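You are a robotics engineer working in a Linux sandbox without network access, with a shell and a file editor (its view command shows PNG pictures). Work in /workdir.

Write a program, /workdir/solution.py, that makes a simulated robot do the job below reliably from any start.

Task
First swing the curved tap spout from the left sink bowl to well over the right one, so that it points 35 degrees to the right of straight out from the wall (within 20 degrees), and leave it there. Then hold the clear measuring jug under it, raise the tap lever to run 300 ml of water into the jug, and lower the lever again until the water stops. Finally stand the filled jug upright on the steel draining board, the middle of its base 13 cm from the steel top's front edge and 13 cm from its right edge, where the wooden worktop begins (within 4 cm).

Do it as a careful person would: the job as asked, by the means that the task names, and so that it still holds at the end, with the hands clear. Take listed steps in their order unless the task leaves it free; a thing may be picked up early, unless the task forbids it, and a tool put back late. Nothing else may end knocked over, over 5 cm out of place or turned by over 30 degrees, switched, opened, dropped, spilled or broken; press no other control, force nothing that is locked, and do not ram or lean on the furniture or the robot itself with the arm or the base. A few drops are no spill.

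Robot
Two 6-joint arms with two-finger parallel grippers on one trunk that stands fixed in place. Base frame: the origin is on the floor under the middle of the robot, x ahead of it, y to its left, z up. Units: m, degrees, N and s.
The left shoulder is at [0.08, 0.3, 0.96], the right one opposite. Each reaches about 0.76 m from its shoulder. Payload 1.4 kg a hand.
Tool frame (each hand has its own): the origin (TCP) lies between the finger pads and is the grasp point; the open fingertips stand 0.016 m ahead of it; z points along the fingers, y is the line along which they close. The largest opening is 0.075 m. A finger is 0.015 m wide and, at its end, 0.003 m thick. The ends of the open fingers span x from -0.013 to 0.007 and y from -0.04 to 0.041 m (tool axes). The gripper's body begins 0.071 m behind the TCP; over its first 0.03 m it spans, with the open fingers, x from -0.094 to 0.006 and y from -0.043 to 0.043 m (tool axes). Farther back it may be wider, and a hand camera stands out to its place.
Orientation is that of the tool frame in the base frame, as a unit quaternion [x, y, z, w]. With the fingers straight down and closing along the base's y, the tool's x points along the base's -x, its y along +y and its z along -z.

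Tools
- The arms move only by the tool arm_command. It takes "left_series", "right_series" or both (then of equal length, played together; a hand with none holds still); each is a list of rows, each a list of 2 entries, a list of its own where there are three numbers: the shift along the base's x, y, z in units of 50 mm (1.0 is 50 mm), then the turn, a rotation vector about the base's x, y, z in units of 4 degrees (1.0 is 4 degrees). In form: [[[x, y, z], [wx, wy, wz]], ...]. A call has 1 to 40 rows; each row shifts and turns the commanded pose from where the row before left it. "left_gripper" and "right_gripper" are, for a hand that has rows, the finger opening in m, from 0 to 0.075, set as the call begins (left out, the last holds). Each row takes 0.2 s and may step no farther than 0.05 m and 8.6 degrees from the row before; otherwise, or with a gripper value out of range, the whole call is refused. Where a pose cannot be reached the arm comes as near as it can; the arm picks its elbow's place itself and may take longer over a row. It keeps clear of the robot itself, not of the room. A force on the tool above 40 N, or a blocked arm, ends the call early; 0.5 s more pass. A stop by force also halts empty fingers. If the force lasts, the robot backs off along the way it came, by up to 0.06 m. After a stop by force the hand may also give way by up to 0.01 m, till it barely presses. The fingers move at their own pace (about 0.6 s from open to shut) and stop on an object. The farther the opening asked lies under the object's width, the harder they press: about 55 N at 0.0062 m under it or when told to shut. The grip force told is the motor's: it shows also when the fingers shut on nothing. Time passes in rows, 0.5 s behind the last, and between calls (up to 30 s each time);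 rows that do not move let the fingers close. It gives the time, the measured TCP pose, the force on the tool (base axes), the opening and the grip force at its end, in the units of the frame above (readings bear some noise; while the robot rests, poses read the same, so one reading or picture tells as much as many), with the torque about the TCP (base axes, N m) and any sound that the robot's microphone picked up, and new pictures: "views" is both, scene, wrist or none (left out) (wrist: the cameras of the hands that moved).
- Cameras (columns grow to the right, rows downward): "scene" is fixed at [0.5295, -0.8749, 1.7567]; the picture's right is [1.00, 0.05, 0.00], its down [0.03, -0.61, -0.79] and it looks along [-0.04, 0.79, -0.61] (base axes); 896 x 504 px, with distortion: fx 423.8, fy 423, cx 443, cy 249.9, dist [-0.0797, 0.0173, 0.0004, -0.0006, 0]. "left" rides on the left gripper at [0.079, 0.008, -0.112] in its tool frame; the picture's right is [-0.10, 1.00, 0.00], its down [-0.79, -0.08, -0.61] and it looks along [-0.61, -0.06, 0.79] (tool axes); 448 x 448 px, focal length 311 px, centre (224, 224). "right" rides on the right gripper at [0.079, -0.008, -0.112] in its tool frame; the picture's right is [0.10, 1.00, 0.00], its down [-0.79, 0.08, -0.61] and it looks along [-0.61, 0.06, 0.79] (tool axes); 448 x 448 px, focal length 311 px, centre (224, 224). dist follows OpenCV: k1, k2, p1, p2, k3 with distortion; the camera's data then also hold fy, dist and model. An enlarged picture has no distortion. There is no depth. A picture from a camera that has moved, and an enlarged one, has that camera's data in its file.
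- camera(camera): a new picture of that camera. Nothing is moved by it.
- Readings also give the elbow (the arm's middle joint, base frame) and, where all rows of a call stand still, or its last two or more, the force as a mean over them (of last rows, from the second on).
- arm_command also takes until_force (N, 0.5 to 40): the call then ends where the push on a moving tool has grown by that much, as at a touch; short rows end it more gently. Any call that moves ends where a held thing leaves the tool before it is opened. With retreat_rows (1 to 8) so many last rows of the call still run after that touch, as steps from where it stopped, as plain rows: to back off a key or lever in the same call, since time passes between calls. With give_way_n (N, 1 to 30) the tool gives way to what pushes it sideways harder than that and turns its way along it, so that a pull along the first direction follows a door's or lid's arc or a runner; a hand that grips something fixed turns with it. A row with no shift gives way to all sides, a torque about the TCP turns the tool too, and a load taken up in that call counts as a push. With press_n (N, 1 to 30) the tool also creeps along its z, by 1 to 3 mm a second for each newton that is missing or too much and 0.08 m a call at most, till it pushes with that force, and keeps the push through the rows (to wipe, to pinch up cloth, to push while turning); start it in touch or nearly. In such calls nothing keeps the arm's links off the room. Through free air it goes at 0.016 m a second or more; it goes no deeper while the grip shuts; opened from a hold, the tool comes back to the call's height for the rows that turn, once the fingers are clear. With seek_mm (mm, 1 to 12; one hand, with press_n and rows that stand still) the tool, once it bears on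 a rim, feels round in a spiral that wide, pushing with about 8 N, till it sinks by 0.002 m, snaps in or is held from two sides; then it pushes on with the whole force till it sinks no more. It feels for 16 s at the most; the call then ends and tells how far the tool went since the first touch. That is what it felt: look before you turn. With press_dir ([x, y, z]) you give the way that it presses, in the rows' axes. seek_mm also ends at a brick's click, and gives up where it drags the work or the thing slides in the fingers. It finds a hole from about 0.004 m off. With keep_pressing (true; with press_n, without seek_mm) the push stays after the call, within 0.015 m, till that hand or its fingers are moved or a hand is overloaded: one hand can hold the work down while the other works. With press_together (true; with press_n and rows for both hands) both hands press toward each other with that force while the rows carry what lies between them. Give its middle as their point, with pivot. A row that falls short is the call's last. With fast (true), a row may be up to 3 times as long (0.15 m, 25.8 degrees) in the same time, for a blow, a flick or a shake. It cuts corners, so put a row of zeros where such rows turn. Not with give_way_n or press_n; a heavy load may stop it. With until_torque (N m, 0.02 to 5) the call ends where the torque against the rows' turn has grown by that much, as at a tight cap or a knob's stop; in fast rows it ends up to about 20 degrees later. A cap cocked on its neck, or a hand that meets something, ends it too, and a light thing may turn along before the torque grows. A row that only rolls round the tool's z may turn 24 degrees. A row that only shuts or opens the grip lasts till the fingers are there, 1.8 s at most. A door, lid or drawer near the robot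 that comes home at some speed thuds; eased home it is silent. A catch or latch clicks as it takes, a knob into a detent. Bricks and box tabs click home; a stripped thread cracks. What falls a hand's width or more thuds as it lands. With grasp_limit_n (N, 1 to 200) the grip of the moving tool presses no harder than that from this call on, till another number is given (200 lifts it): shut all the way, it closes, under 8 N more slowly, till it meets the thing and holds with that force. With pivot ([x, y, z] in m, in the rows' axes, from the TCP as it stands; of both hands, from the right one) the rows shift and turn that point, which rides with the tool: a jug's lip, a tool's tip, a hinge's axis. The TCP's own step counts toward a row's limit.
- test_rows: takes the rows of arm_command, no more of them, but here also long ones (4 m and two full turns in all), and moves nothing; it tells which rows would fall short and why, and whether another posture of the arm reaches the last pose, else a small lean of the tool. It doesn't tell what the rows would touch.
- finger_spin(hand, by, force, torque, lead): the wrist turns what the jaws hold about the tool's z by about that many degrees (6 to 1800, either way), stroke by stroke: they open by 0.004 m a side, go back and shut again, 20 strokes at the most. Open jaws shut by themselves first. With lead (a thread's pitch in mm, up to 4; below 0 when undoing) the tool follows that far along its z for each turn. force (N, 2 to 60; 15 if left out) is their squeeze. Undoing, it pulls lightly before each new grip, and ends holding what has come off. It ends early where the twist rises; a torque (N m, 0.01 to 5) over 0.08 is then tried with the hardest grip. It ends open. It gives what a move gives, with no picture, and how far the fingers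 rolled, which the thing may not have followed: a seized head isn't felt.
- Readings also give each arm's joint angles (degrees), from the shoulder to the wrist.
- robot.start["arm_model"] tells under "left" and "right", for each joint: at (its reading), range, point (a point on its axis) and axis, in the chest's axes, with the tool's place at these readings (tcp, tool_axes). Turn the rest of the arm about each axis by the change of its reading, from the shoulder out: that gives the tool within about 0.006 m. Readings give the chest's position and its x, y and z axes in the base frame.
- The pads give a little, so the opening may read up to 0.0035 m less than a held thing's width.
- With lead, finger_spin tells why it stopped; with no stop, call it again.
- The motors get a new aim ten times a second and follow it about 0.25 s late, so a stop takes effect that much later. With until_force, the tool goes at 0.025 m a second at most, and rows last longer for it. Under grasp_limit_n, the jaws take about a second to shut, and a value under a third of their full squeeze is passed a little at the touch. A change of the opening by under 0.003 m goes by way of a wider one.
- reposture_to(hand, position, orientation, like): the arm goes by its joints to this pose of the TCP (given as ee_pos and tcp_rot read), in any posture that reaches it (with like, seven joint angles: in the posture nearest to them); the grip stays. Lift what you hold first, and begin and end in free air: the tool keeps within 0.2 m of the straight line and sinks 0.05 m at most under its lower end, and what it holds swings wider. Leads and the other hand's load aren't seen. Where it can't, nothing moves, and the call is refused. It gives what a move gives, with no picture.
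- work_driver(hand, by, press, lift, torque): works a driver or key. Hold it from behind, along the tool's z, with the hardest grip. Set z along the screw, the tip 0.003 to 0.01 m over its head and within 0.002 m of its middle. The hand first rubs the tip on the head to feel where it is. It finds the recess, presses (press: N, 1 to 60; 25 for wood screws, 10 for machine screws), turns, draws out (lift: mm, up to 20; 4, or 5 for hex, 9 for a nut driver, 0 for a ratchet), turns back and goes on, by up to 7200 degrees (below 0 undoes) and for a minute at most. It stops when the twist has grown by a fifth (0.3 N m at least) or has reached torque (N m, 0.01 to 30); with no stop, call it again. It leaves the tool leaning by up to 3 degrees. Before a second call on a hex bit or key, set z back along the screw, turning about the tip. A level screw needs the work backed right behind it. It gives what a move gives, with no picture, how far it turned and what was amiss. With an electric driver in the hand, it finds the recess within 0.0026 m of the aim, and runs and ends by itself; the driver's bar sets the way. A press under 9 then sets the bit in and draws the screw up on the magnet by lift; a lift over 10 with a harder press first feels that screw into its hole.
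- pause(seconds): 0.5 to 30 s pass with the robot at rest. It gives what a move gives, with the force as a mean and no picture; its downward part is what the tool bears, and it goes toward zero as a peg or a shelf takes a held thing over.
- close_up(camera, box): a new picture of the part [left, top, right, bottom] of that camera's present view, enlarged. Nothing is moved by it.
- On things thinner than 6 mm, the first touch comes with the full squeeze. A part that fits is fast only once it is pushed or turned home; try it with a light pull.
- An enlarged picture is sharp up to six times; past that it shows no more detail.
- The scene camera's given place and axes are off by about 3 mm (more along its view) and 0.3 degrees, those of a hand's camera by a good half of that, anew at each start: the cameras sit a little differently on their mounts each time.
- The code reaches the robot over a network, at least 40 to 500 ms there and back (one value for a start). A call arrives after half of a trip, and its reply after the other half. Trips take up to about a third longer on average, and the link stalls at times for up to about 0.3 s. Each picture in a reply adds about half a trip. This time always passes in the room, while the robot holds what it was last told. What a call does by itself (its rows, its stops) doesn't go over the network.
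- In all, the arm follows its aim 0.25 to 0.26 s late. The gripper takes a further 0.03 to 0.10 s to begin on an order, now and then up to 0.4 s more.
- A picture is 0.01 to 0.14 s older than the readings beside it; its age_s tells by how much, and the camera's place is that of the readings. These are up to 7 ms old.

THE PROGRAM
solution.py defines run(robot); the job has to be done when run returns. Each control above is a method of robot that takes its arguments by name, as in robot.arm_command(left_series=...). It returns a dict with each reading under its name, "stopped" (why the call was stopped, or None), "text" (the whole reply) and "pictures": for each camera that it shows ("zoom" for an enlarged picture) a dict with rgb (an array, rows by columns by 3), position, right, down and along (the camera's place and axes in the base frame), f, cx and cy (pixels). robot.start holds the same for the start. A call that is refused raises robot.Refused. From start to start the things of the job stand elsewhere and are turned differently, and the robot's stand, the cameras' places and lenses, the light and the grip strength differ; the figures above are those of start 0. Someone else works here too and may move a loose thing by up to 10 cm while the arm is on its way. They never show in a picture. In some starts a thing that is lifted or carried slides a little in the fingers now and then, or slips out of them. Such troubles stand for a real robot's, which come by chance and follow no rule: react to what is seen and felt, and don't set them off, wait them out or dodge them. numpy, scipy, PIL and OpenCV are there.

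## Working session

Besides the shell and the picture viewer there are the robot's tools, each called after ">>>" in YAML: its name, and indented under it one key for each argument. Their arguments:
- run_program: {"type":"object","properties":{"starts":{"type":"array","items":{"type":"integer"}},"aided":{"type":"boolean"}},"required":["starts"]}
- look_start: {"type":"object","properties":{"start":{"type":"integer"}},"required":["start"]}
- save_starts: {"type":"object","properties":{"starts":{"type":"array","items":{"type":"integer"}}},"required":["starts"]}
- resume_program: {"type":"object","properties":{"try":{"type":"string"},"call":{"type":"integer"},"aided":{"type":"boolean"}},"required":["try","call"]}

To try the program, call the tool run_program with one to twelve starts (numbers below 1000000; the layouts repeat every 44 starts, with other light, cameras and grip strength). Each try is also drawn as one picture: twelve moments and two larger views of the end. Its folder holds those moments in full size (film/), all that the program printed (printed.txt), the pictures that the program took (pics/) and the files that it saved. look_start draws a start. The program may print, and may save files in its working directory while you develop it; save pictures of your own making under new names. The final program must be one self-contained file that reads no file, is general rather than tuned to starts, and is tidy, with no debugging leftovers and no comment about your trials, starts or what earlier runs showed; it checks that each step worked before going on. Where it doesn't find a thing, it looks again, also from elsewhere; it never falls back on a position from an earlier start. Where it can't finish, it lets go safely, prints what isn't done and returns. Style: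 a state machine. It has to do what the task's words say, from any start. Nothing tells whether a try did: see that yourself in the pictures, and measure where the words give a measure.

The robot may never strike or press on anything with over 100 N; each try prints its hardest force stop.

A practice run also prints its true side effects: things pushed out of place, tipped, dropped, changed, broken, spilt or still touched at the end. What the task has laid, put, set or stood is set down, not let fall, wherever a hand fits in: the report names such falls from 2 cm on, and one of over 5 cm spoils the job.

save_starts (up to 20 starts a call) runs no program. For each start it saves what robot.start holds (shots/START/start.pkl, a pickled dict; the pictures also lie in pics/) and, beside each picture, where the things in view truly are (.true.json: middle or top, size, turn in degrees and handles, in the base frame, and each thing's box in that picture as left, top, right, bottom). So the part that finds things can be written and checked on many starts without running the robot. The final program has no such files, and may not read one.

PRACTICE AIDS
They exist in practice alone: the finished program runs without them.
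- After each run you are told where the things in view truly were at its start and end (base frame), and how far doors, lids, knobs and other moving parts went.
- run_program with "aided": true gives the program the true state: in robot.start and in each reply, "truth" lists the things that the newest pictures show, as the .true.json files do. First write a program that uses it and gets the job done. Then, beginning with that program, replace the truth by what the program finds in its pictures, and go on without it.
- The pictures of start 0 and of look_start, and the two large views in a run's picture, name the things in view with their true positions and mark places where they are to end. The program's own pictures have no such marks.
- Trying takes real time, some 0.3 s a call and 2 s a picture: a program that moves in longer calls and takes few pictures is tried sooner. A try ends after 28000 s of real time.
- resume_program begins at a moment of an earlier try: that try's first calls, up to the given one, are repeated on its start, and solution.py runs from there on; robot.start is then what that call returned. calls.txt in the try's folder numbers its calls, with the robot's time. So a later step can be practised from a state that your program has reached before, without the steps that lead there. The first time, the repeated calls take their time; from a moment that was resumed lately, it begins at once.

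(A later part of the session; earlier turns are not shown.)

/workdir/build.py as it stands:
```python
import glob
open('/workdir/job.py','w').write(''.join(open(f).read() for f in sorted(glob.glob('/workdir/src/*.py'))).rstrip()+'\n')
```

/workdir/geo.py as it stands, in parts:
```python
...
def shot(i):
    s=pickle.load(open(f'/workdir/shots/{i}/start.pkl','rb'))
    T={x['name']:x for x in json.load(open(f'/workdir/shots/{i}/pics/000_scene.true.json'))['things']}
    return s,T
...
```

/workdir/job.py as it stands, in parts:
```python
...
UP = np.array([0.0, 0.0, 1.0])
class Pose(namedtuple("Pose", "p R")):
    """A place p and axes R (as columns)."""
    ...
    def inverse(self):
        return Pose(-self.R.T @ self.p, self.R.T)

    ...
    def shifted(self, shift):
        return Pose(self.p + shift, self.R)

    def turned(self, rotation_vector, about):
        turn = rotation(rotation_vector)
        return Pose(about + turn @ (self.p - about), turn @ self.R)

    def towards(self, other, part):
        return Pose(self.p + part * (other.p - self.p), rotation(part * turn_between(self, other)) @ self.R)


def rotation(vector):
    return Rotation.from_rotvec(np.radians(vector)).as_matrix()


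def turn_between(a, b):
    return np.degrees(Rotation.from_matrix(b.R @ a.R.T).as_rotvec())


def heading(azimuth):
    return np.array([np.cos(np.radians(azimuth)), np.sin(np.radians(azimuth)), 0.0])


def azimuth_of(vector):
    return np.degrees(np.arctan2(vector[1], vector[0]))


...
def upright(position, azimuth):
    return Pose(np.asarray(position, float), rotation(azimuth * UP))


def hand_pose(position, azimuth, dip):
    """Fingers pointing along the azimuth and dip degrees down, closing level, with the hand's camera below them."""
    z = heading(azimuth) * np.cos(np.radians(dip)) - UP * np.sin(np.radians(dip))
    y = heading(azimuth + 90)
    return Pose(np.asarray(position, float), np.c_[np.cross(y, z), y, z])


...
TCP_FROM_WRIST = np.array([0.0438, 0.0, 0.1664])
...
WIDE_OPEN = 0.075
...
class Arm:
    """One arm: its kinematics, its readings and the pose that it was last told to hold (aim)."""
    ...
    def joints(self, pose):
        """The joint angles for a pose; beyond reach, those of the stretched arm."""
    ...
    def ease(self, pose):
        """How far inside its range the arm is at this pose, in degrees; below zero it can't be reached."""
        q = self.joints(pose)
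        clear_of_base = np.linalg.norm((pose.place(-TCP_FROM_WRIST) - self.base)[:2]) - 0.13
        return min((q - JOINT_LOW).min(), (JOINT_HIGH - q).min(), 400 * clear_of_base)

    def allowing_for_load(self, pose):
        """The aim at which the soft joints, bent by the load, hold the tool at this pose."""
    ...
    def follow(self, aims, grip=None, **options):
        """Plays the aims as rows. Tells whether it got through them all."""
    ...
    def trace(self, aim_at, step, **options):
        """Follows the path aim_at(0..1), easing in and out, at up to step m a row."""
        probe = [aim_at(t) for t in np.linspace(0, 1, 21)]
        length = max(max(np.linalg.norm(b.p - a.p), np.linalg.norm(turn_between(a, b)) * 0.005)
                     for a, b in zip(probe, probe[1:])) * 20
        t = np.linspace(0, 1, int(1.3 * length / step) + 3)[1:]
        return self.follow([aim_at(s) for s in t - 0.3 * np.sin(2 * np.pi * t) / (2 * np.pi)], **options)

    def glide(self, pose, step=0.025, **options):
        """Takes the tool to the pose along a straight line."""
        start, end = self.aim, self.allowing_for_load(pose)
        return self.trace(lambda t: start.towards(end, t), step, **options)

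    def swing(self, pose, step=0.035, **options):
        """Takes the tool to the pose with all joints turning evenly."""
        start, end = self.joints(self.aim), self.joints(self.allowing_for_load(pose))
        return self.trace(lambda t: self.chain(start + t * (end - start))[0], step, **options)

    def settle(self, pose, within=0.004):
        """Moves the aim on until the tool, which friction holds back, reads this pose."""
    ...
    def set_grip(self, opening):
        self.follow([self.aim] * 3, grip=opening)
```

```bash
cd /workdir; cat > src/40_job.py <<'E'
# ---------------------------------------------------------------- the job

BOARD_Z = 0.897
GOAL = np.array([-0.355, -0.548, BOARD_Z])
LEVER_PIVOT = np.array([0.0, 0.059, 0.96])
SPOUT_REACH, SPOUT_ANGLE = 0.14, 35.0
JUG_WEIGHT = 1.2
HANDLE_GRIP = hand_pose([0.0645, 0.0, 0.088], 180, 22)


class Link:
    """The robot, with its newest readings."""

    def __init__(self, robot):
        self.robot, self.readings = robot, robot.start

    def call(self, control, **arguments):
        reply = getattr(self.robot, control)(**arguments)
        if "left_ee_pos" in reply:
            self.readings = reply
        return reply


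class Job:
    def __init__(self, robot):
        self.link = Link(robot)
        self.tap_arm, self.jug_arm = Arm(self.link, "left"), Arm(self.link, "right")
        self.visits = Counter()

    def run(self):
        state = self.locate_sink
        while state:
            self.visits[state.__name__] += 1
            state = state()

    def rest_pose(self, arm, azimuth=0.0):
        return hand_pose(arm.base + 0.33 * heading(azimuth) + 0.2 * UP, azimuth, 35)

    def outlet(self, angle, z):
        return self.tap - SPOUT_REACH * heading(angle) + z * UP

    def handle_ease(self, jug):
        arm, grip = self.jug_arm, jug @ HANDLE_GRIP
        back = grip.shifted(0.07 * jug.R[:, 0])
        off_worktop = back.place(-TCP_FROM_WRIST)[1] - (self.tap[1] - 0.82)
        sideways = abs(arm.joints(back)[4])
        return min(arm.ease(grip), arm.ease(back), arm.ease(back.shifted(0.13 * UP)), 400 * off_worktop, 75 - sideways)

    def plan_turn(self, jug):
        arm = self.jug_arm
        spots = [self.tap + [x, y, BOARD_Z] for x in (-0.34, -0.28, -0.22) for y in (-0.45, -0.53)]
        places = [upright(spot, arm.bearing(spot) + 180 + off) for spot in spots for off in range(-100, 101, 10)]
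        places = [(self.handle_ease(place), place) for place in places]
        places.sort(key=lambda entry: -entry[0])
        best, best_score = None, -np.inf
        for side, at, dip in itertools.product((1, -1), [*range(50, 141, 15), *range(-50, -141, -15)], (45, 55)):
            pinch = hand_pose(0.057 * heading(at) + 0.128 * UP, at + 90 * side, dip)
            first = min(arm.ease(jug @ pinch), arm.ease((jug @ pinch).shifted(0.08 * UP)), 20)
            if first < 4:
                continue
            for then, place in places:
                if min(first, then) <= best_score:
                    break
                last = min(arm.ease(place @ pinch), arm.ease((place @ pinch).shifted(0.08 * UP)))
                turn = azimuth_of((place @ pinch).R[:, 2]) - azimuth_of((jug @ pinch).R[:, 2])
                score = min(first, then, last) - 0.03 * abs(turn) - 15 * np.linalg.norm(place.p - jug.p)
                if last >= 4 and score > best_score:
                    best, best_score = (pinch, place, turn), score
        return best

    # ---- states

    def locate_sink(self):
        self.tap = self.see_sink()
        return self.raise_hands

    def raise_hands(self):
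        for arm in self.tap_arm, self.jug_arm:
            arm.swing(self.rest_pose(arm), grip=WIDE_OPEN)
        return self.swing_spout

    def swing_spout(self):
        arm = self.tap_arm
        self.spout = self.see_spout()
        if abs(self.spout - SPOUT_ANGLE) < 7:
            return self.find_jug
        way = np.sign(SPOUT_ANGLE - self.spout)
        first, last = self.spout, SPOUT_ANGLE + 6 * way

        def astride(angle, offset):
            outlet = self.outlet(angle, 1.172)
            bearing = arm.bearing(outlet)
            pose = hand_pose(outlet, bearing + np.clip(angle - bearing, -10, 20), -10)
            return pose.shifted(pose.R @ [0, -way * offset, 0.01])

        start, end = astride(first, 0), astride(last, 0)
        arm.swing(start.shifted(-0.1 * start.R[:, 2]), grip=WIDE_OPEN)
        arm.glide(start)
        arm.glide(astride(first, 0.026))
        arm.trace(lambda t: astride(first + t * (last - first), 0.026), 0.015)
        end = astride(SPOUT_ANGLE, 0)
        arm.glide(end)
        arm.glide(end.shifted(-0.1 * end.R[:, 2]))
        arm.swing(self.rest_pose(arm, 10))
        return self.swing_spout

    def find_jug(self):
        self.jug = self.see_jug()
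        return self.take_jug if self.handle_ease(self.jug) > 8 else self.turn_jug

    def turn_jug(self):
        arm, jug = self.jug_arm, self.jug
        pinch, place, turn = self.plan_turn(jug)
        hold = jug @ pinch
        arm.swing(hold.shifted(0.08 * UP), grip=0.055)
        self.snap('above rim')
        arm.glide(hold, 0.015)
        arm.settle(hold)
        arm.set_grip(0.0)
        self.snap('pinched')
        arm.load = (JUG_WEIGHT, pinch.inverse().place(0.06 * UP))
        lifted = lambda t: (upright(jug.p + t * (place.p - jug.p) + 0.02 * UP, azimuth_of(jug.R[:, 0]) + t * turn) @ pinch)
        arm.glide(lifted(0), 0.01)
        self.snap('lifted')
        arm.trace(lambda t: arm.allowing_for_load(lifted(t)), 0.025)
        self.snap('turned')
        arm.load = None
        arm.glide(place @ pinch, 0.008)
        arm.set_grip(0.045)
        arm.glide((place @ pinch).shifted(0.08 * UP), 0.015)
        arm.swing(self.rest_pose(arm), grip=WIDE_OPEN)
        return self.find_jug

    def take_jug(self):
        arm, jug = self.jug_arm, self.jug
        grip = jug @ HANDLE_GRIP
        back = grip.shifted(0.07 * jug.R[:, 0])
        arm.swing(back.shifted(0.13 * UP), grip=WIDE_OPEN)
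        arm.glide(back)
        arm.settle(back)
        self.snap('before handle')
        arm.glide(grip, 0.012)
        arm.settle(grip)
        self.snap('at handle')
        arm.set_grip(0.0)
        self.snap('gripped')
        self.held = arm.pose.inverse() @ jug
        self.bear(0)
        arm.glide(grip.shifted(0.04 * UP), 0.01)
        self.snap('lifted')
        return self.hold_under_spout

    def bear(self, volume):
        self.jug_arm.load = (JUG_WEIGHT + 0.00981 * volume, self.held.place(0.05 * UP))

    def carry(self, jug, step=0.02):
        arm = self.jug_arm
        start, end = self.carried, jug @ self.held.inverse()
        self.carried = end
        return arm.trace(lambda t: arm.allowing_for_load(start.towards(end, t)), step)

    def hold_under_spout(self):
        arm = self.jug_arm
        outlet = self.outlet(self.spout, 0.89) + [0, -0.006, 0]
        bearing = arm.bearing(outlet)
        for short in np.arange(0, 0.04, 0.002):
            jug = upright(outlet - short * heading(bearing), bearing + 180)
            jug = jug.turned(-min(10, 1000 * short) * heading(bearing + 90), jug.p + 0.146 * UP)
            if arm.ease(jug @ self.held.inverse()) > 4:
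                break
        self.under = jug
        self.over = upright(outlet - 0.07 * heading(bearing) + 0.05 * UP, bearing + 180)
        self.carried = self.jug.shifted(0.04 * UP) @ HANDLE_GRIP
        self.carry(self.over)
        self.carry(self.under, 0.012)
        self.snap('under')
        arm.settle(self.carried)
        self.snap('under settled')
        return self.grip_lever

    def grip_lever(self):
        arm = self.tap_arm
        pin = self.tap + LEVER_PIVOT + 0.056 * UP
        grip = hand_pose(pin, arm.bearing(pin), 2)
        self.at_lever = grip = grip.shifted(0.005 * grip.R[:, 2])
        self.before_lever = grip.shifted(-0.07 * grip.R[:, 2] + 0.012 * UP)
        arm.swing(grip.shifted(-0.15 * grip.R[:, 2] + 0.06 * UP), grip=0.05)
        arm.glide(self.before_lever)
        self.snap('before lever', 'left')
        arm.glide(grip, 0.012)
        arm.settle(grip)
        self.snap('at lever', 'left')
        arm.set_grip(0.0)
        self.on_lever = arm.aim
        return self.fill

    def run_water(self, angle, rows):
        at = lambda a: self.on_lever.turned([-a, 0, 0], self.tap + LEVER_PIVOT)
        self.tap_arm.follow([at(angle / 3), at(2 * angle / 3), *[at(angle)] * rows, at(angle - 8), at(angle - 16), at(-6), at(-6), at(-3)])

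    def fill(self):
        for angle, rows in (16, 15), (16, 8), (16, 3), (12, 3):
            self.run_water(angle, rows)
            self.snap('filled')
            self.link.call("pause", seconds=1.0)
            self.snap('calm')
        return self.leave_lever

    def leave_lever(self):
        arm = self.tap_arm
        arm.set_grip(0.05)
        arm.glide(self.before_lever, 0.012)
        arm.glide(self.at_lever.shifted(-0.15 * self.at_lever.R[:, 2] + 0.08 * UP))
        arm.swing(self.rest_pose(arm, 10))
        return self.stand_jug

    def stand_jug(self):
        arm, goal = self.jug_arm, self.tap + GOAL
        self.bear(300)
        jug = max((upright(goal, arm.bearing(goal) + 180 + off) for off in range(-50, 51, 5)), key=self.handle_ease)
        self.carry(self.over, 0.012)
        self.snap('over')
        self.carry(jug.shifted(0.04 * UP))
        self.snap('above goal')
        arm.load = None
        grip = jug @ self.held.inverse()
        arm.glide(grip, 0.006)
        self.snap('down')
        arm.set_grip(WIDE_OPEN)
        self.snap('open')
        back = grip.shifted(0.07 * jug.R[:, 0])
        arm.glide(back, 0.012)
        self.snap('back')
        arm.glide(back.shifted(0.13 * UP))
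        self.snap('end')
        return None


def run(robot):
    Job(robot).run()
E
python3 build.py
cat > dev/harness.py <<'E'
import sys,pickle,time,json
sys.path.insert(0,'/workdir')
import numpy as np, job
from job import *
class Proxy:
    """logs every call"""
    def __init__(s,robot):
        s.r=robot; s.start=robot.start; s.Refused=robot.Refused; s.f=open('log.txt','w'); s.n=0; s.truth={}; s.job=None; s.rec=[]; s.note(robot.start); s.t0=time.time()
    def log(s,*a): print(*a,file=s.f,flush=True)
    def note(s,r):
        for t in r.get('truth',[]) or []: s.truth[t['name']]=t
    def tr(s):
        T=s.truth
        if not T: return ''
        j=T.get('measuring jug',{})
        return f"jug {j.get('centre')} yaw {j.get('yaw')} tilt {j.get('tilt')} foot {j.get('foot_top_z',[0])[0]} "+' '.join(f"{k[4:]} {v.get('now')}" for k,v in T.items() if k.startswith('tap'))
    def __getattr__(s,name):
        def call(**k):
            try: r=getattr(s.r,name)(**k)
            except s.Refused as e: s.log('REFUSED',name,e); raise
            s.n+=1; s.note(r)
            fr=sys._getframe(1); names=[]
            while fr and len(names)<8:
                if fr.f_code.co_name not in('call','follow','trace','run','<lambda>','<module>','wrapped'): names.append(fr.f_code.co_name)
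                if fr.f_code.co_name=='run': break
                fr=fr.f_back
            tag='/'.join(names[::-1])
            if name=='arm_command':
                for h in('left','right'):
                    if h+'_series' in k:
                        arm=[a for a in(s.job.tap_arm,s.job.jug_arm) if a.side==h][0]; aim=arm.aim
                        for sh,tu in k[h+'_series']: aim=Pose(aim.p+0.05*np.array(sh),rotation(4*np.array(tu))@aim.R)
                        P=Pose(np.array(r[h+'_ee_pos']),Rotation.from_quat(r[h+'_tcp_rot']).as_matrix())
                        s.rec.append(dict(n=s.n,h=h,tag=tag,q0=arm.joints(arm.aim),aim=arm.joints(aim),q=np.delete(r[h+'_joint angles'],2),load=arm.load,rows=k[h+'_series'],F=r[h+'_wrist_force']))
                        extra={a:b for a,b in r.items() if not a.startswith(('left_','right_','chest')) and 'allow a turn' not in a and a not in('text','pictures','truth','t','stopped')}
                        s.log(f"#{s.n} t={r['t']:.1f} {tag} {h[0]} at={np.round(P.p,3)} err={np.round((P.p-aim.p)*1000).astype(int)} rot={np.round(turn_between(aim,P),1)} F={r[h+'_wrist_force']} gap={r[h+'_finger_gap']}",r['stopped'] or '',extra or '')
            else: s.log(f"#{s.n} {tag} {name}")
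            return r
        return call
def tables(p):
    pickle.dump(p.rec,open('rec.pkl','wb'))
E
cat > solution.py <<'E'
import sys; sys.path.insert(0,'/workdir/dev')
from harness import *
class Aided(Job):
    def T(s,n): return s.link.robot.truth[n]
    def zoom(s,p,hh):
        c=s.link.robot.start['pictures']['scene']; d=np.array(p)-c['position']; z=d@c['along']; x=d@c['right']/z; y=d@c['down']/z
        r=x*x+y*y; k=1+c['dist'][0]*r+c['dist'][1]*r*r
        u,v,h=c['cx']+c['f']*x*k, c['cy']+c['fy']*y*k, hh*c['f']/z
        return s.link.call('close_up',camera='scene',box=[max(0,int(u-h)),max(0,int(v-h)),min(896,int(u+h)),min(504,int(v+h))])['pictures']['zoom']
    def keep(s,tag,pic):
        s.kept.append(dict(tag=tag,pic=pic,truth=dict(s.link.robot.truth),read={k:v for k,v in s.link.readings.items() if k.startswith(('left_','right_'))},n=s.link.robot.n))
        s.link.robot.log('   ',tag,s.link.robot.tr())
    def see_sink(s):
        s.kept=[]; s.keep('scene',s.link.robot.start['pictures']['scene'])
        return np.array(s.T('tap spout')['pivot'])*[1,1,0]
    def see_spout(s):
        s.keep('spout',s.zoom(s.tap+[-0.06,0,1.12],0.17)); return s.T('tap spout')['now']
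    def see_jug(s):
        s.keep('board',s.zoom(s.tap+[-0.3,-0.52,0.95],0.22)); j=s.T('measuring jug')
        return upright(np.array([*j['centre'][:2],BOARD_Z])-0.0135*heading(j['yaw']),j['yaw'])
    def snap(s,tag,cam='right'):
        if tag=='calm':
            s.keep(tag,s.link.call('close_up',camera=cam,box=[100,0,348,248])['pictures']['zoom'])
        else: s.keep(tag,s.link.call('camera',camera=cam)['pictures'][cam])
        if tag in('pinched','gripped','under settled','above goal','end'):
            s.keep(tag+' zoom',s.zoom(s.T('measuring jug')['centre'],0.14))
def run(robot):
    p=Proxy(robot); j=p.job=Aided(p)
    try: j.run()
    finally: tables(p); pickle.dump(j.kept,open('kept.pkl','wb'))
E
cat > t9.py <<'E'
import sys; sys.path.insert(0,'dev')
import time
from job import *
from geo import shot
for i in range(44):
    s,T=shot(i)
    class R: start=s
    J=Job(R); J.tap=np.array(T['tap spout']['pivot'])*[1,1,0]; j=T['measuring jug']
    jug=upright(np.array([*j['centre'][:2],BOARD_Z])-0.0135*heading(j['yaw']),j['yaw']); e=J.handle_ease(jug); t=time.time()
    if e>8: print(i,'direct %.0f'%e); continue
    b=J.plan_turn(jug)
    if b is None: print(i,'NONE'); continue
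    pinch,place,turn=b; a=J.jug_arm
    mid=min(a.ease(upright(jug.p+t*(place.p-jug.p)+0.02*UP,j['yaw']+t*turn)@pinch) for t in np.linspace(0,1,11))
    print(i,'e %.0f -> %.0f turn %.0f mid %.0f'%(e,J.handle_ease(place),turn,mid),(place.p-J.tap)[:2].round(2),a.joints(jug@pinch).round(),a.joints(place@pinch).round(),'%.1fs'%(time.time()-t))
goal=J.tap
for y0 in(.328,.228,.128,.077,-.173):
    J.tap=np.array([.79,y0,0]); g=J.tap+GOAL; print(y0,[round(J.handle_ease(upright(g,J.jug_arm.bearing(g)+180+o))) for o in range(-50,51,10)])
E
python3 t9.py
```

```text
0 e -65 -> 20 turn -57 mid 39 [-0.28 -0.53] [ -4.  18.  81.  44.  28. -32.] [ 12.  17.  83.  40. -22.  24.] 0.3s
1 e -75 -> -63 turn 35 mid 21 [-0.28 -0.53] [ 14.  -2. 105.  34.  16. -16.] [  5.  16.  81.  62.  41. -59.] 0.7s
2 direct 36
3 e -72 -> 12 turn 71 mid 23 [-0.28 -0.53] [-15.  17.  80.  60. -40.  57.] [-29.  19.  81.  37.  14. -15.] 0.3s
4 e -70 -> 21 turn -57 mid 37 [-0.34 -0.53] [-29.  -4. 105.  46.  33. -40.] [ -9.   8.  94.  36. -19.  20.] 0.2s
5 direct 22
6 direct 27
7 e 8 -> 21 turn -13 mid 51 [-0.28 -0.53] [-23.   3. 100.  33.   9. -10.] [-19.  10.  93.  33.  -3.   3.] 0.3s
8 direct 17
9 e -77 -> -63 turn 51 mid 21 [-0.28 -0.53] [ -4.  -6. 109.  32.   0.  -0.] [-20.  16.  81.  62.  41. -59.] 1.1s
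10 e -77 -> -63 turn 91 mid 21 [-0.28 -0.53] [ -1.  17.  82.  45. -29.  33.] [-20.  16.  81.  62.  41. -59.] 1.5s
11 e -65 -> 20 turn 64 mid 36 [-0.28 -0.45] [ -2.  21.  76.  47. -30.  36.] [-15.  17.  82.  40.  22. -24.] 0.1s
12 e -78 -> 17 turn 75 mid 30 [-0.34 -0.53] [ 27. -14. 112.  54. -37.  49.] [ -1.  12.  89.  44.  30. -35.] 0.2s
13 e -72 -> 21 turn 70 mid 37 [-0.28 -0.53] [-12.   4.  97.  47. -33.  41.] [-25.  20.  79.  41.  22. -24.] 0.1s
14 direct 29
15 e -32 -> 22 turn -25 mid 47 [-0.34 -0.45] [  1.  -4. 107.  37.  20. -22.] [ 20.   1. 102.  33. -11.  11.] 0.2s
16 e -74 -> -74 turn 73 mid 26 [-0.34 -0.53] [-18.  29.  66.  43. -17.  18.] [-30.  20.  76.  57.  38. -51.] 0.2s
17 direct 29
18 direct 22
19 e -77 -> -64 turn -83 mid 22 [-0.28 -0.53] [-25.  18.  80.  48.  32. -38.] [  7.  14.  84.  61. -41.  60.] 0.8s
20 direct 11
21 NONE
22 e -76 -> -63 turn 78 mid 22 [-0.28 -0.45] [ 25.  23.  74.  43. -23.  25.] [  3.  15.  82.  62.  41. -59.] 0.7s
23 e -57 -> 21 turn -43 mid 43 [-0.28 -0.53] [  6.  20.  78.  40.  20. -21.] [ 24.  19.  79.  41. -22.  24.] 0.1s
24 e -69 -> 21 turn 62 mid 32 [-0.28 -0.53] [ -2.  19.  79.  51. -34.  43.] [-25.  20.  79.  41.  22. -24.] 0.1s
25 e -79 -> -63 turn 98 mid 21 [-0.28 -0.53] [ -6.   4.  97.  43. -30.  35.] [-20.  16.  81.  62.  41. -59.] 1.2s
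26 e -68 -> 8 turn 53 mid 26 [-0.22 -0.45] [  2.  26.  69.  57. -36.  47.] [-10.  23.  75.  37.   5.  -5.] 0.2s
27 e -75 -> -63 turn 35 mid 21 [-0.28 -0.53] [ 16.   1. 102.  34.  15. -15.] [  5.  16.  81.  62.  41. -59.] 0.6s
28 NONE
29 direct 12
30 e -2 -> 20 turn -4 mid 44 [-0.28 -0.53] [-27.  -6. 109.  34. -12.  13.] [-12.   8.  93.  39. -24.  27.] 0.4s
31 e -76 -> -63 turn 76 mid 21 [-0.28 -0.53] [ 32.  19.  80.  42. -25.  27.] [  5.  16.  81.  62.  41. -59.] 1.3s
32 e -73 -> -63 turn -40 mid 22 [-0.28 -0.45] [-15.  13.  88.  34. -10.  10.] [ -2.  15.  82.  61. -41.  59.] 0.5s
33 e -63 -> 22 turn -59 mid 41 [-0.34 -0.45] [ 25.   5.  97.  43.  29. -34.] [ 37.  10.  91.  37. -19.  20.] 0.3s
34 e -29 -> 21 turn 39 mid 43 [-0.28 -0.53] [-23.   2. 100.  40. -27.  30.] [-19.  10.  93.  33.  -3.   3.] 0.2s
35 e -75 -> -71 turn 64 mid 35 [-0.28 -0.53] [ 14.  23.  74.  44. -24.  27.] [ -0.  25.  71.  48.  29. -33.] 0.6s
36 e -73 -> -64 turn 51 mid 29 [-0.22 -0.53] [-9. 26. 71. 38.  1. -1.] [-10.  24.  71.  54.  35. -44.] 0.4s
37 e -76 -> -63 turn -52 mid 22 [-0.28 -0.45] [  6.   2. 101.  32.  -3.   3.] [ 17.  15.  82.  62. -41.  59.] 0.5s
38 direct 16
39 e -73 -> 18 turn 73 mid 31 [-0.34 -0.45] [ 31.   5.  95.  53. -37.  50.] [ 12.  12.  89.  39.  23. -24.] 0.2s
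40 e -60 -> 20 turn 51 mid 39 [-0.28 -0.45] [ -4.  24.  73.  44. -25.  27.] [-21.  18.  81.  40.  22. -24.] 0.1s
41 e 1 -> 21 turn 21 mid 44 [-0.28 -0.53] [ 9. 27. 70. 39. -9. 10.] [  3.  13.  88.  34.  10. -10.] 0.2s
42 e -78 -> -63 turn 74 mid 22 [-0.28 -0.45] [  5.  -1. 104.  36. -19.  20.] [-17.  15.  82.  61.  41. -59.] 1.5s
43 direct 24
0.328 [-17, 8, 13, 11, -2, -8, -2, 11, 13, 8, -17]
0.228 [-19, 5, 12, 9, -5, -11, -5, 9, 12, 5, -19]
0.128 [-14, 8, 14, 15, 2, -3, 2, 15, 14, 8, -14]
0.077 [-9, 9, 16, 21, 9, 4, 9, 21, 16, 9, -9]
-0.173 [10, 17, 28, 41, 38, 36, 38, 41, 28, 17, 10]
```

```bash
cd /workdir; python3 - <<'E'
import re
s=open('src/40_job.py').read()
a=s.index('    def plan_turn'); b=s.index('    # ---- states')
s=s[:a]+'''    def plan_turn(self, jug):
        """A pinch on the rim, and where to stand the jug with it so that its handle faces the arm, or more nearly so."""
        arm, places = self.jug_arm, []
        for x, y, off in itertools.product((-0.33, -0.27, -0.21), (-0.45, -0.53), range(-110, 111, 10)):
            spot = self.tap + [x, y, BOARD_Z]
            place = upright(spot, arm.bearing(spot) + 180 + off)
            ease = self.handle_ease(place)
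            places.append((min(ease, 20) if ease > 12 else -abs(off) / 4, place))
        places.sort(key=lambda entry: -entry[0])
        best, best_score = None, -np.inf
        for dip, side, at in itertools.product((50, 40, 32), (1, -1), [*range(50, 141, 15), *range(-50, -141, -15)]):
            pinch = hand_pose(0.057 * heading(at) + 0.133 * UP, at + 90 * side, dip)
            room = lambda where: min(arm.ease(where @ pinch), arm.ease((where @ pinch).shifted(0.07 * UP)))
            if room(jug) < 6:
                continue
            for merit, place in places:
                turn = azimuth_of((place @ pinch).R[:, 2]) - azimuth_of((jug @ pinch).R[:, 2])
                score = merit + 0.3 * dip - 0.03 * abs(turn) - 15 * np.linalg.norm(place.p - jug.p)
                if score > best_score and room(place) >= 6:
                    best, best_score = (pinch, place, turn), score
        return best

'''+s[b:]
s=s.replace('0.08 * UP), grip=0.055','0.07 * UP), grip=0.055').replace('(place @ pinch).shifted(0.08 * UP), 0.015','(place @ pinch).shifted(0.07 * UP), 0.015')
open('src/40_job.py','w').write(s)
s=open('t9.py').read()
s=s.replace("(place.p-J.tap)","'dip %.0f'%np.degrees(np.arcsin(-pinch.R[2,2])),(place.p-J.tap)")
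open('t9.py','w').write(s)
E
python3 build.py; python3 t9.py
```

```text
0 e -65 -> 21 turn -57 mid 29 dip 50 [-0.27 -0.53] [ -3.  22.  72.  53.  24. -33.] [ 11.  24.  70.  51. -19.  25.] 0.3s
1 e -75 -> 21 turn 97 mid 22 dip 32 [-0.33 -0.53] [ 27.   7.  96.  61. -57.  71.] [ -4.   6. 101.  25.  39. -30.] 0.8s
2 direct 36
3 e -72 -> 23 turn 82 mid 26 dip 40 [-0.27 -0.53] [-13.  15.  83.  57. -45.  57.] [-30.  21.  79.  35.  24. -22.] 0.4s
4 e -70 -> 22 turn -57 mid 23 dip 50 [-0.33 -0.53] [-38.  19.  75.  60.  32. -47.] [-26.   5.  94.  42. -10.  12.] 0.3s
5 direct 22
6 direct 27
7 e 8 -> 21 turn -24 mid 42 dip 50 [-0.33 -0.53] [-23.   7.  91.  42.   8. -10.] [-19.   2.  98.  42. -10.  12.] 0.3s
8 direct 17
9 e -77 -> -71 turn 40 mid 27 dip 50 [-0.33 -0.53] [ -4.  -2. 102.  40.   0.  -0.] [-18.   4.  93.  56.  31. -46.] 1.3s
10 e -77 -> -71 turn 80 mid 27 dip 50 [-0.33 -0.53] [ -2.  21.  74.  54. -25.  34.] [-18.   4.  93.  56.  31. -46.] 1.2s
11 e -65 -> 21 turn 64 mid 26 dip 50 [-0.27 -0.45] [ -3.  25.  67.  57. -27.  37.] [-14.  24.  70.  51.  19. -25.] 0.1s
12 e -78 -> 21 turn 75 mid 25 dip 50 [-0.33 -0.53] [ 25. -11. 107.  59. -32.  48.] [  1.  17.  78.  53.  26. -35.] 0.2s
13 e -72 -> 21 turn 79 mid 30 dip 50 [-0.33 -0.53] [-14.   7.  91.  54. -29.  41.] [-27.  17.  78.  53.  26. -35.] 0.2s
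14 direct 29
15 e -32 -> 21 turn -36 mid 39 dip 50 [-0.33 -0.53] [  2.  -1. 100.  45.  18. -22.] [  9.   1.  98.  42. -10.  12.] 0.2s
16 e -74 -> -68 turn 94 mid 24 dip 40 [-0.33 -0.53] [-14.  27.  70.  43. -32.  32.] [-30.  24.  72.  59.  44. -55.] 0.7s
17 direct 29
18 direct 22
19 e -77 -> -72 turn -73 mid 26 dip 50 [-0.33 -0.53] [-23.  22.  71.  57.  28. -39.] [  3.   1.  96.  56. -31.  46.] 2.5s
20 direct 11
21 e -74 -> -68 turn 94 mid 24 dip 40 [-0.33 -0.53] [-17.  32.  62.  44. -30.  30.] [-30.  24.  72.  59.  44. -55.] 1.1s
22 e -76 -> -67 turn 68 mid 25 dip 50 [-0.27 -0.45] [ 24.  28.  64.  53. -20.  26.] [  7.  16.  79.  58.  31. -45.] 1.9s
23 e -57 -> 21 turn -43 mid 31 dip 50 [-0.27 -0.53] [  7.  25.  68.  50.  17. -22.] [ 23.  26.  66.  52. -19.  24.] 0.2s
24 e -69 -> 22 turn 62 mid 24 dip 50 [-0.27 -0.53] [ -4.  22.  71.  59. -30.  43.] [-23.  27.  66.  52.  19. -24.] 0.3s
25 e -79 -> -71 turn 87 mid 27 dip 50 [-0.33 -0.53] [ -8.   8.  90.  51. -26.  36.] [-18.   4.  93.  56.  31. -46.] 2.1s
26 e -68 -> 25 turn 73 mid 32 dip 40 [-0.21 -0.45] [  3.  23.  74.  51. -41.  46.] [-14.  30.  66.  38.  23. -21.] 0.3s
27 e -75 -> 21 turn 97 mid 21 dip 32 [-0.33 -0.53] [ 27.  10.  92.  63. -57.  72.] [ -4.   6. 101.  25.  39. -30.] 0.8s
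28 e -9 -> 26 turn -26 mid 44 dip 40 [-0.21 -0.53] [-15.  28.  69.  39.  26. -24.] [-11.  24.  76.  30.   4.  -3.] 0.2s
29 direct 12
30 e -2 -> 21 turn -15 mid 31 dip 50 [-0.33 -0.53] [-27.  -2. 101.  42. -11.  13.] [-12.   3.  95.  52. -28.  39.] 0.4s
31 e -76 -> -69 turn 78 mid 26 dip 50 [-0.33 -0.45] [ 31.  23.  70.  52. -22.  28.] [ 21.  10.  87.  57.  31. -46.] 2.0s
32 e -73 -> -67 turn -30 mid 25 dip 50 [-0.27 -0.45] [-16.  18.  79.  44.  -9.  10.] [ -6.  16.  79.  58. -31.  45.] 0.9s
33 e -63 -> 23 turn -60 mid 21 dip 50 [-0.33 -0.45] [ 23.  12.  84.  62.  34. -54.] [33. 11. 87. 42. -6.  7.] 0.3s
34 e -29 -> 21 turn 48 mid 24 dip 50 [-0.33 -0.53] [-20.   9.  88.  59. -33.  50.] [-21.   2.  97.  41.  -6.   7.] 0.3s
35 e -75 -> -68 turn 86 mid 24 dip 40 [-0.33 -0.53] [ 15.  19.  81.  36. -27.  25.] [ -2.  24.  72.  58.  44. -55.] 1.5s
36 e -73 -> -63 turn 61 mid 25 dip 40 [-0.27 -0.53] [-9. 22. 79. 29.  1. -1.] [-15.  15.  83.  58.  46. -59.] 0.8s
37 e -76 -> -72 turn -41 mid 27 dip 50 [-0.33 -0.45] [ 6.  6. 93. 41. -3.  3.] [ 15.   3.  94.  56. -31.  46.] 1.2s
38 direct 16
39 e -73 -> 23 turn 82 mid 24 dip 50 [-0.33 -0.45] [ 29.   7.  90.  59. -33.  50.] [ 12.  23.  70.  55.  26. -35.] 0.3s
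40 e -60 -> 25 turn 52 mid 33 dip 40 [-0.21 -0.45] [  1.  25.  72.  50. -39.  44.] [-17.  24.  75.  31.  10.  -9.] 0.2s
41 e 1 -> 26 turn 20 mid 35 dip 40 [-0.21 -0.53] [ 18.  27.  69.  48. -37.  39.] [  9.  20.  81.  31. -18.  16.] 0.3s
42 e -78 -> -72 turn 63 mid 23 dip 50 [-0.33 -0.45] [-14.  -6. 105.  43. -12.  15.] [-24.  21.  72.  60.  31. -46.] 1.8s
43 direct 24
0.328 [-17, 8, 13, 11, -2, -8, -2, 11, 13, 8, -17]
0.228 [-19, 5, 12, 9, -5, -11, -5, 9, 12, 5, -19]
0.128 [-14, 8, 14, 15, 2, -3, 2, 15, 14, 8, -14]
0.077 [-9, 9, 16, 21, 9, 4, 9, 21, 16, 9, -9]
-0.173 [10, 17, 28, 41, 38, 36, 38, 41, 28, 17, 10]
```

>>> run_program:
  starts: [1,4,6]
  aided: true

```text
start 1: the program did not end by itself; ended at 6001 s after 2126 calls; force stops 1, the hardest at 40 N; side effects: none; picture: runs/013_start1/film.png
truly, at the start (base frame, m): tap spout middle [0.753, 0.364, 1.173], turned to -45.0 degrees (shut 35.0, open -45.0); measuring jug middle [0.469, -0.202, 0.969], turned 77.0 degrees; steel draining board top [0.515, -0.17, 0.897], turned -90.0 degrees; power button middle [0.331, -0.363, 0.79], slid to -0.0 (shut 0.0, open 0.002)
truly, at the end (base frame, m): tap spout middle [0.764, 0.372, 1.173], turned to -59.8 degrees (shut 35.0, open -45.0); measuring jug middle [0.469, -0.202, 0.969], turned 77.0 degrees; tap lever middle [0.79, 0.387, 1.007], turned to 0.0 degrees (shut 0.0, open 32.0)
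truly, parts that move: tap spout turns from 35 (shut) to -45 (open) degrees: -45 at the start, -60 to -44.5 on the way, -59.8 at the end; power button slides from 0 (shut) to 2 (open) mm: -0 at the start, -0 to -0 on the way, -0 at the end; tap lever turns from 0 (shut) to 32 (open) degrees: 0 at the start, 0 to 0 on the way, 0 at the end; tap mixer knob turns from 0 (shut) to 60 (open) degrees: 0 at the start, 0 to 0 on the way, 0 at the end

start 4: the program ran to its end; ended at 144 s after 86 calls; force stops 0; side effects: none; picture: runs/013_start4/film.png
truly, at the start (base frame, m): tap spout middle [0.753, 0.114, 1.173], turned to -45.0 degrees (shut 35.0, open -45.0); measuring jug middle [0.41, -0.476, 0.969], turned -124.0 degrees; steel draining board top [0.515, -0.42, 0.897], turned -90.0 degrees; power button middle [0.331, -0.614, 0.79], slid to -0.0 (shut 0.0, open 0.002)
truly, at the end (base frame, m): tap spout middle [0.748, 0.047, 1.173], turned to 35.8 degrees (shut 35.0, open -45.0); measuring jug middle [0.429, -0.466, 0.969], turned 130.0 degrees; steel draining board top [0.515, -0.42, 0.897], turned -90.0 degrees; wire drying rack middle [0.675, 0.603, 0.907], turned -90.0 degrees
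truly, parts that move: tap spout turns from 35 (shut) to -45 (open) degrees: -45 at the start, -45 to 35.8 on the way, 35.8 at the end; power button slides from 0 (shut) to 2 (open) mm: -0 at the start, -0 to -0 on the way, -0 at the end; tap lever turns from 0 (shut) to 32 (open) degrees: 0 at the start, 0 to 0 on the way, -0 at the end; tap mixer knob turns from 0 (shut) to 60 (open) degrees: 0 at the start, -1.1 to 0.1 on the way, -0.9 at the end

start 6: the program ran to its end; ended at 141 s after 70 calls; force stops 0; side effects: none; picture: runs/013_start6/film.png
truly, at the start (base frame, m): tap spout middle [0.753, 0.164, 1.173], turned to -45.0 degrees (shut 35.0, open -45.0); measuring jug middle [0.531, -0.336, 0.969], turned -167.0 degrees; steel draining board top [0.515, -0.37, 0.897], turned -90.0 degrees; power button middle [0.331, -0.564, 0.79], slid to -0.0 (shut 0.0, open 0.002); tap mixer knob middle [0.79, 0.193, 0.96], turned to 0.0 degrees (shut 0.0, open 60.0); tap lever middle [0.79, 0.187, 1.007], turned to 0.0 degrees (shut 0.0, open 32.0); wire drying rack middle [0.675, 0.653, 0.907], turned -90.0 degrees; left sink door middle [0.344, 0.416, 0.503], turned to 0.0 degrees (shut 0.0, open 105.0); dish soap bottle middle [0.895, 0.124, 0.984], turned -52.0 degrees; dish soap bottle middle [0.863, 0.064, 0.987], turned -43.0 degrees
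truly, at the end (base frame, m): tap spout middle [0.747, 0.098, 1.173], turned to 34.3 degrees (shut 35.0, open -45.0); measuring jug middle [0.418, -0.427, 0.969], turned -172.0 degrees; steel draining board top [0.515, -0.37, 0.897], turned -90.0 degrees
truly, parts that move: tap spout turns from 35 (shut) to -45 (open) degrees: -45 at the start, -45 to 34.3 on the way, 34.3 at the end; power button slides from 0 (shut) to 2 (open) mm: -0 at the start, -0 to -0 on the way, -0 at the end; tap mixer knob turns from 0 (shut) to 60 (open) degrees: 0 at the start, -1 to 0.1 on the way, -1 at the end; tap lever turns from 0 (shut) to 32 (open) degrees: 0 at the start, 0 to 0 on the way, -0 at the end; left sink door turns from 0 (shut) to 105 (open) degrees: 0 at the start, 0 to 0 on the way, 0 at the end
```

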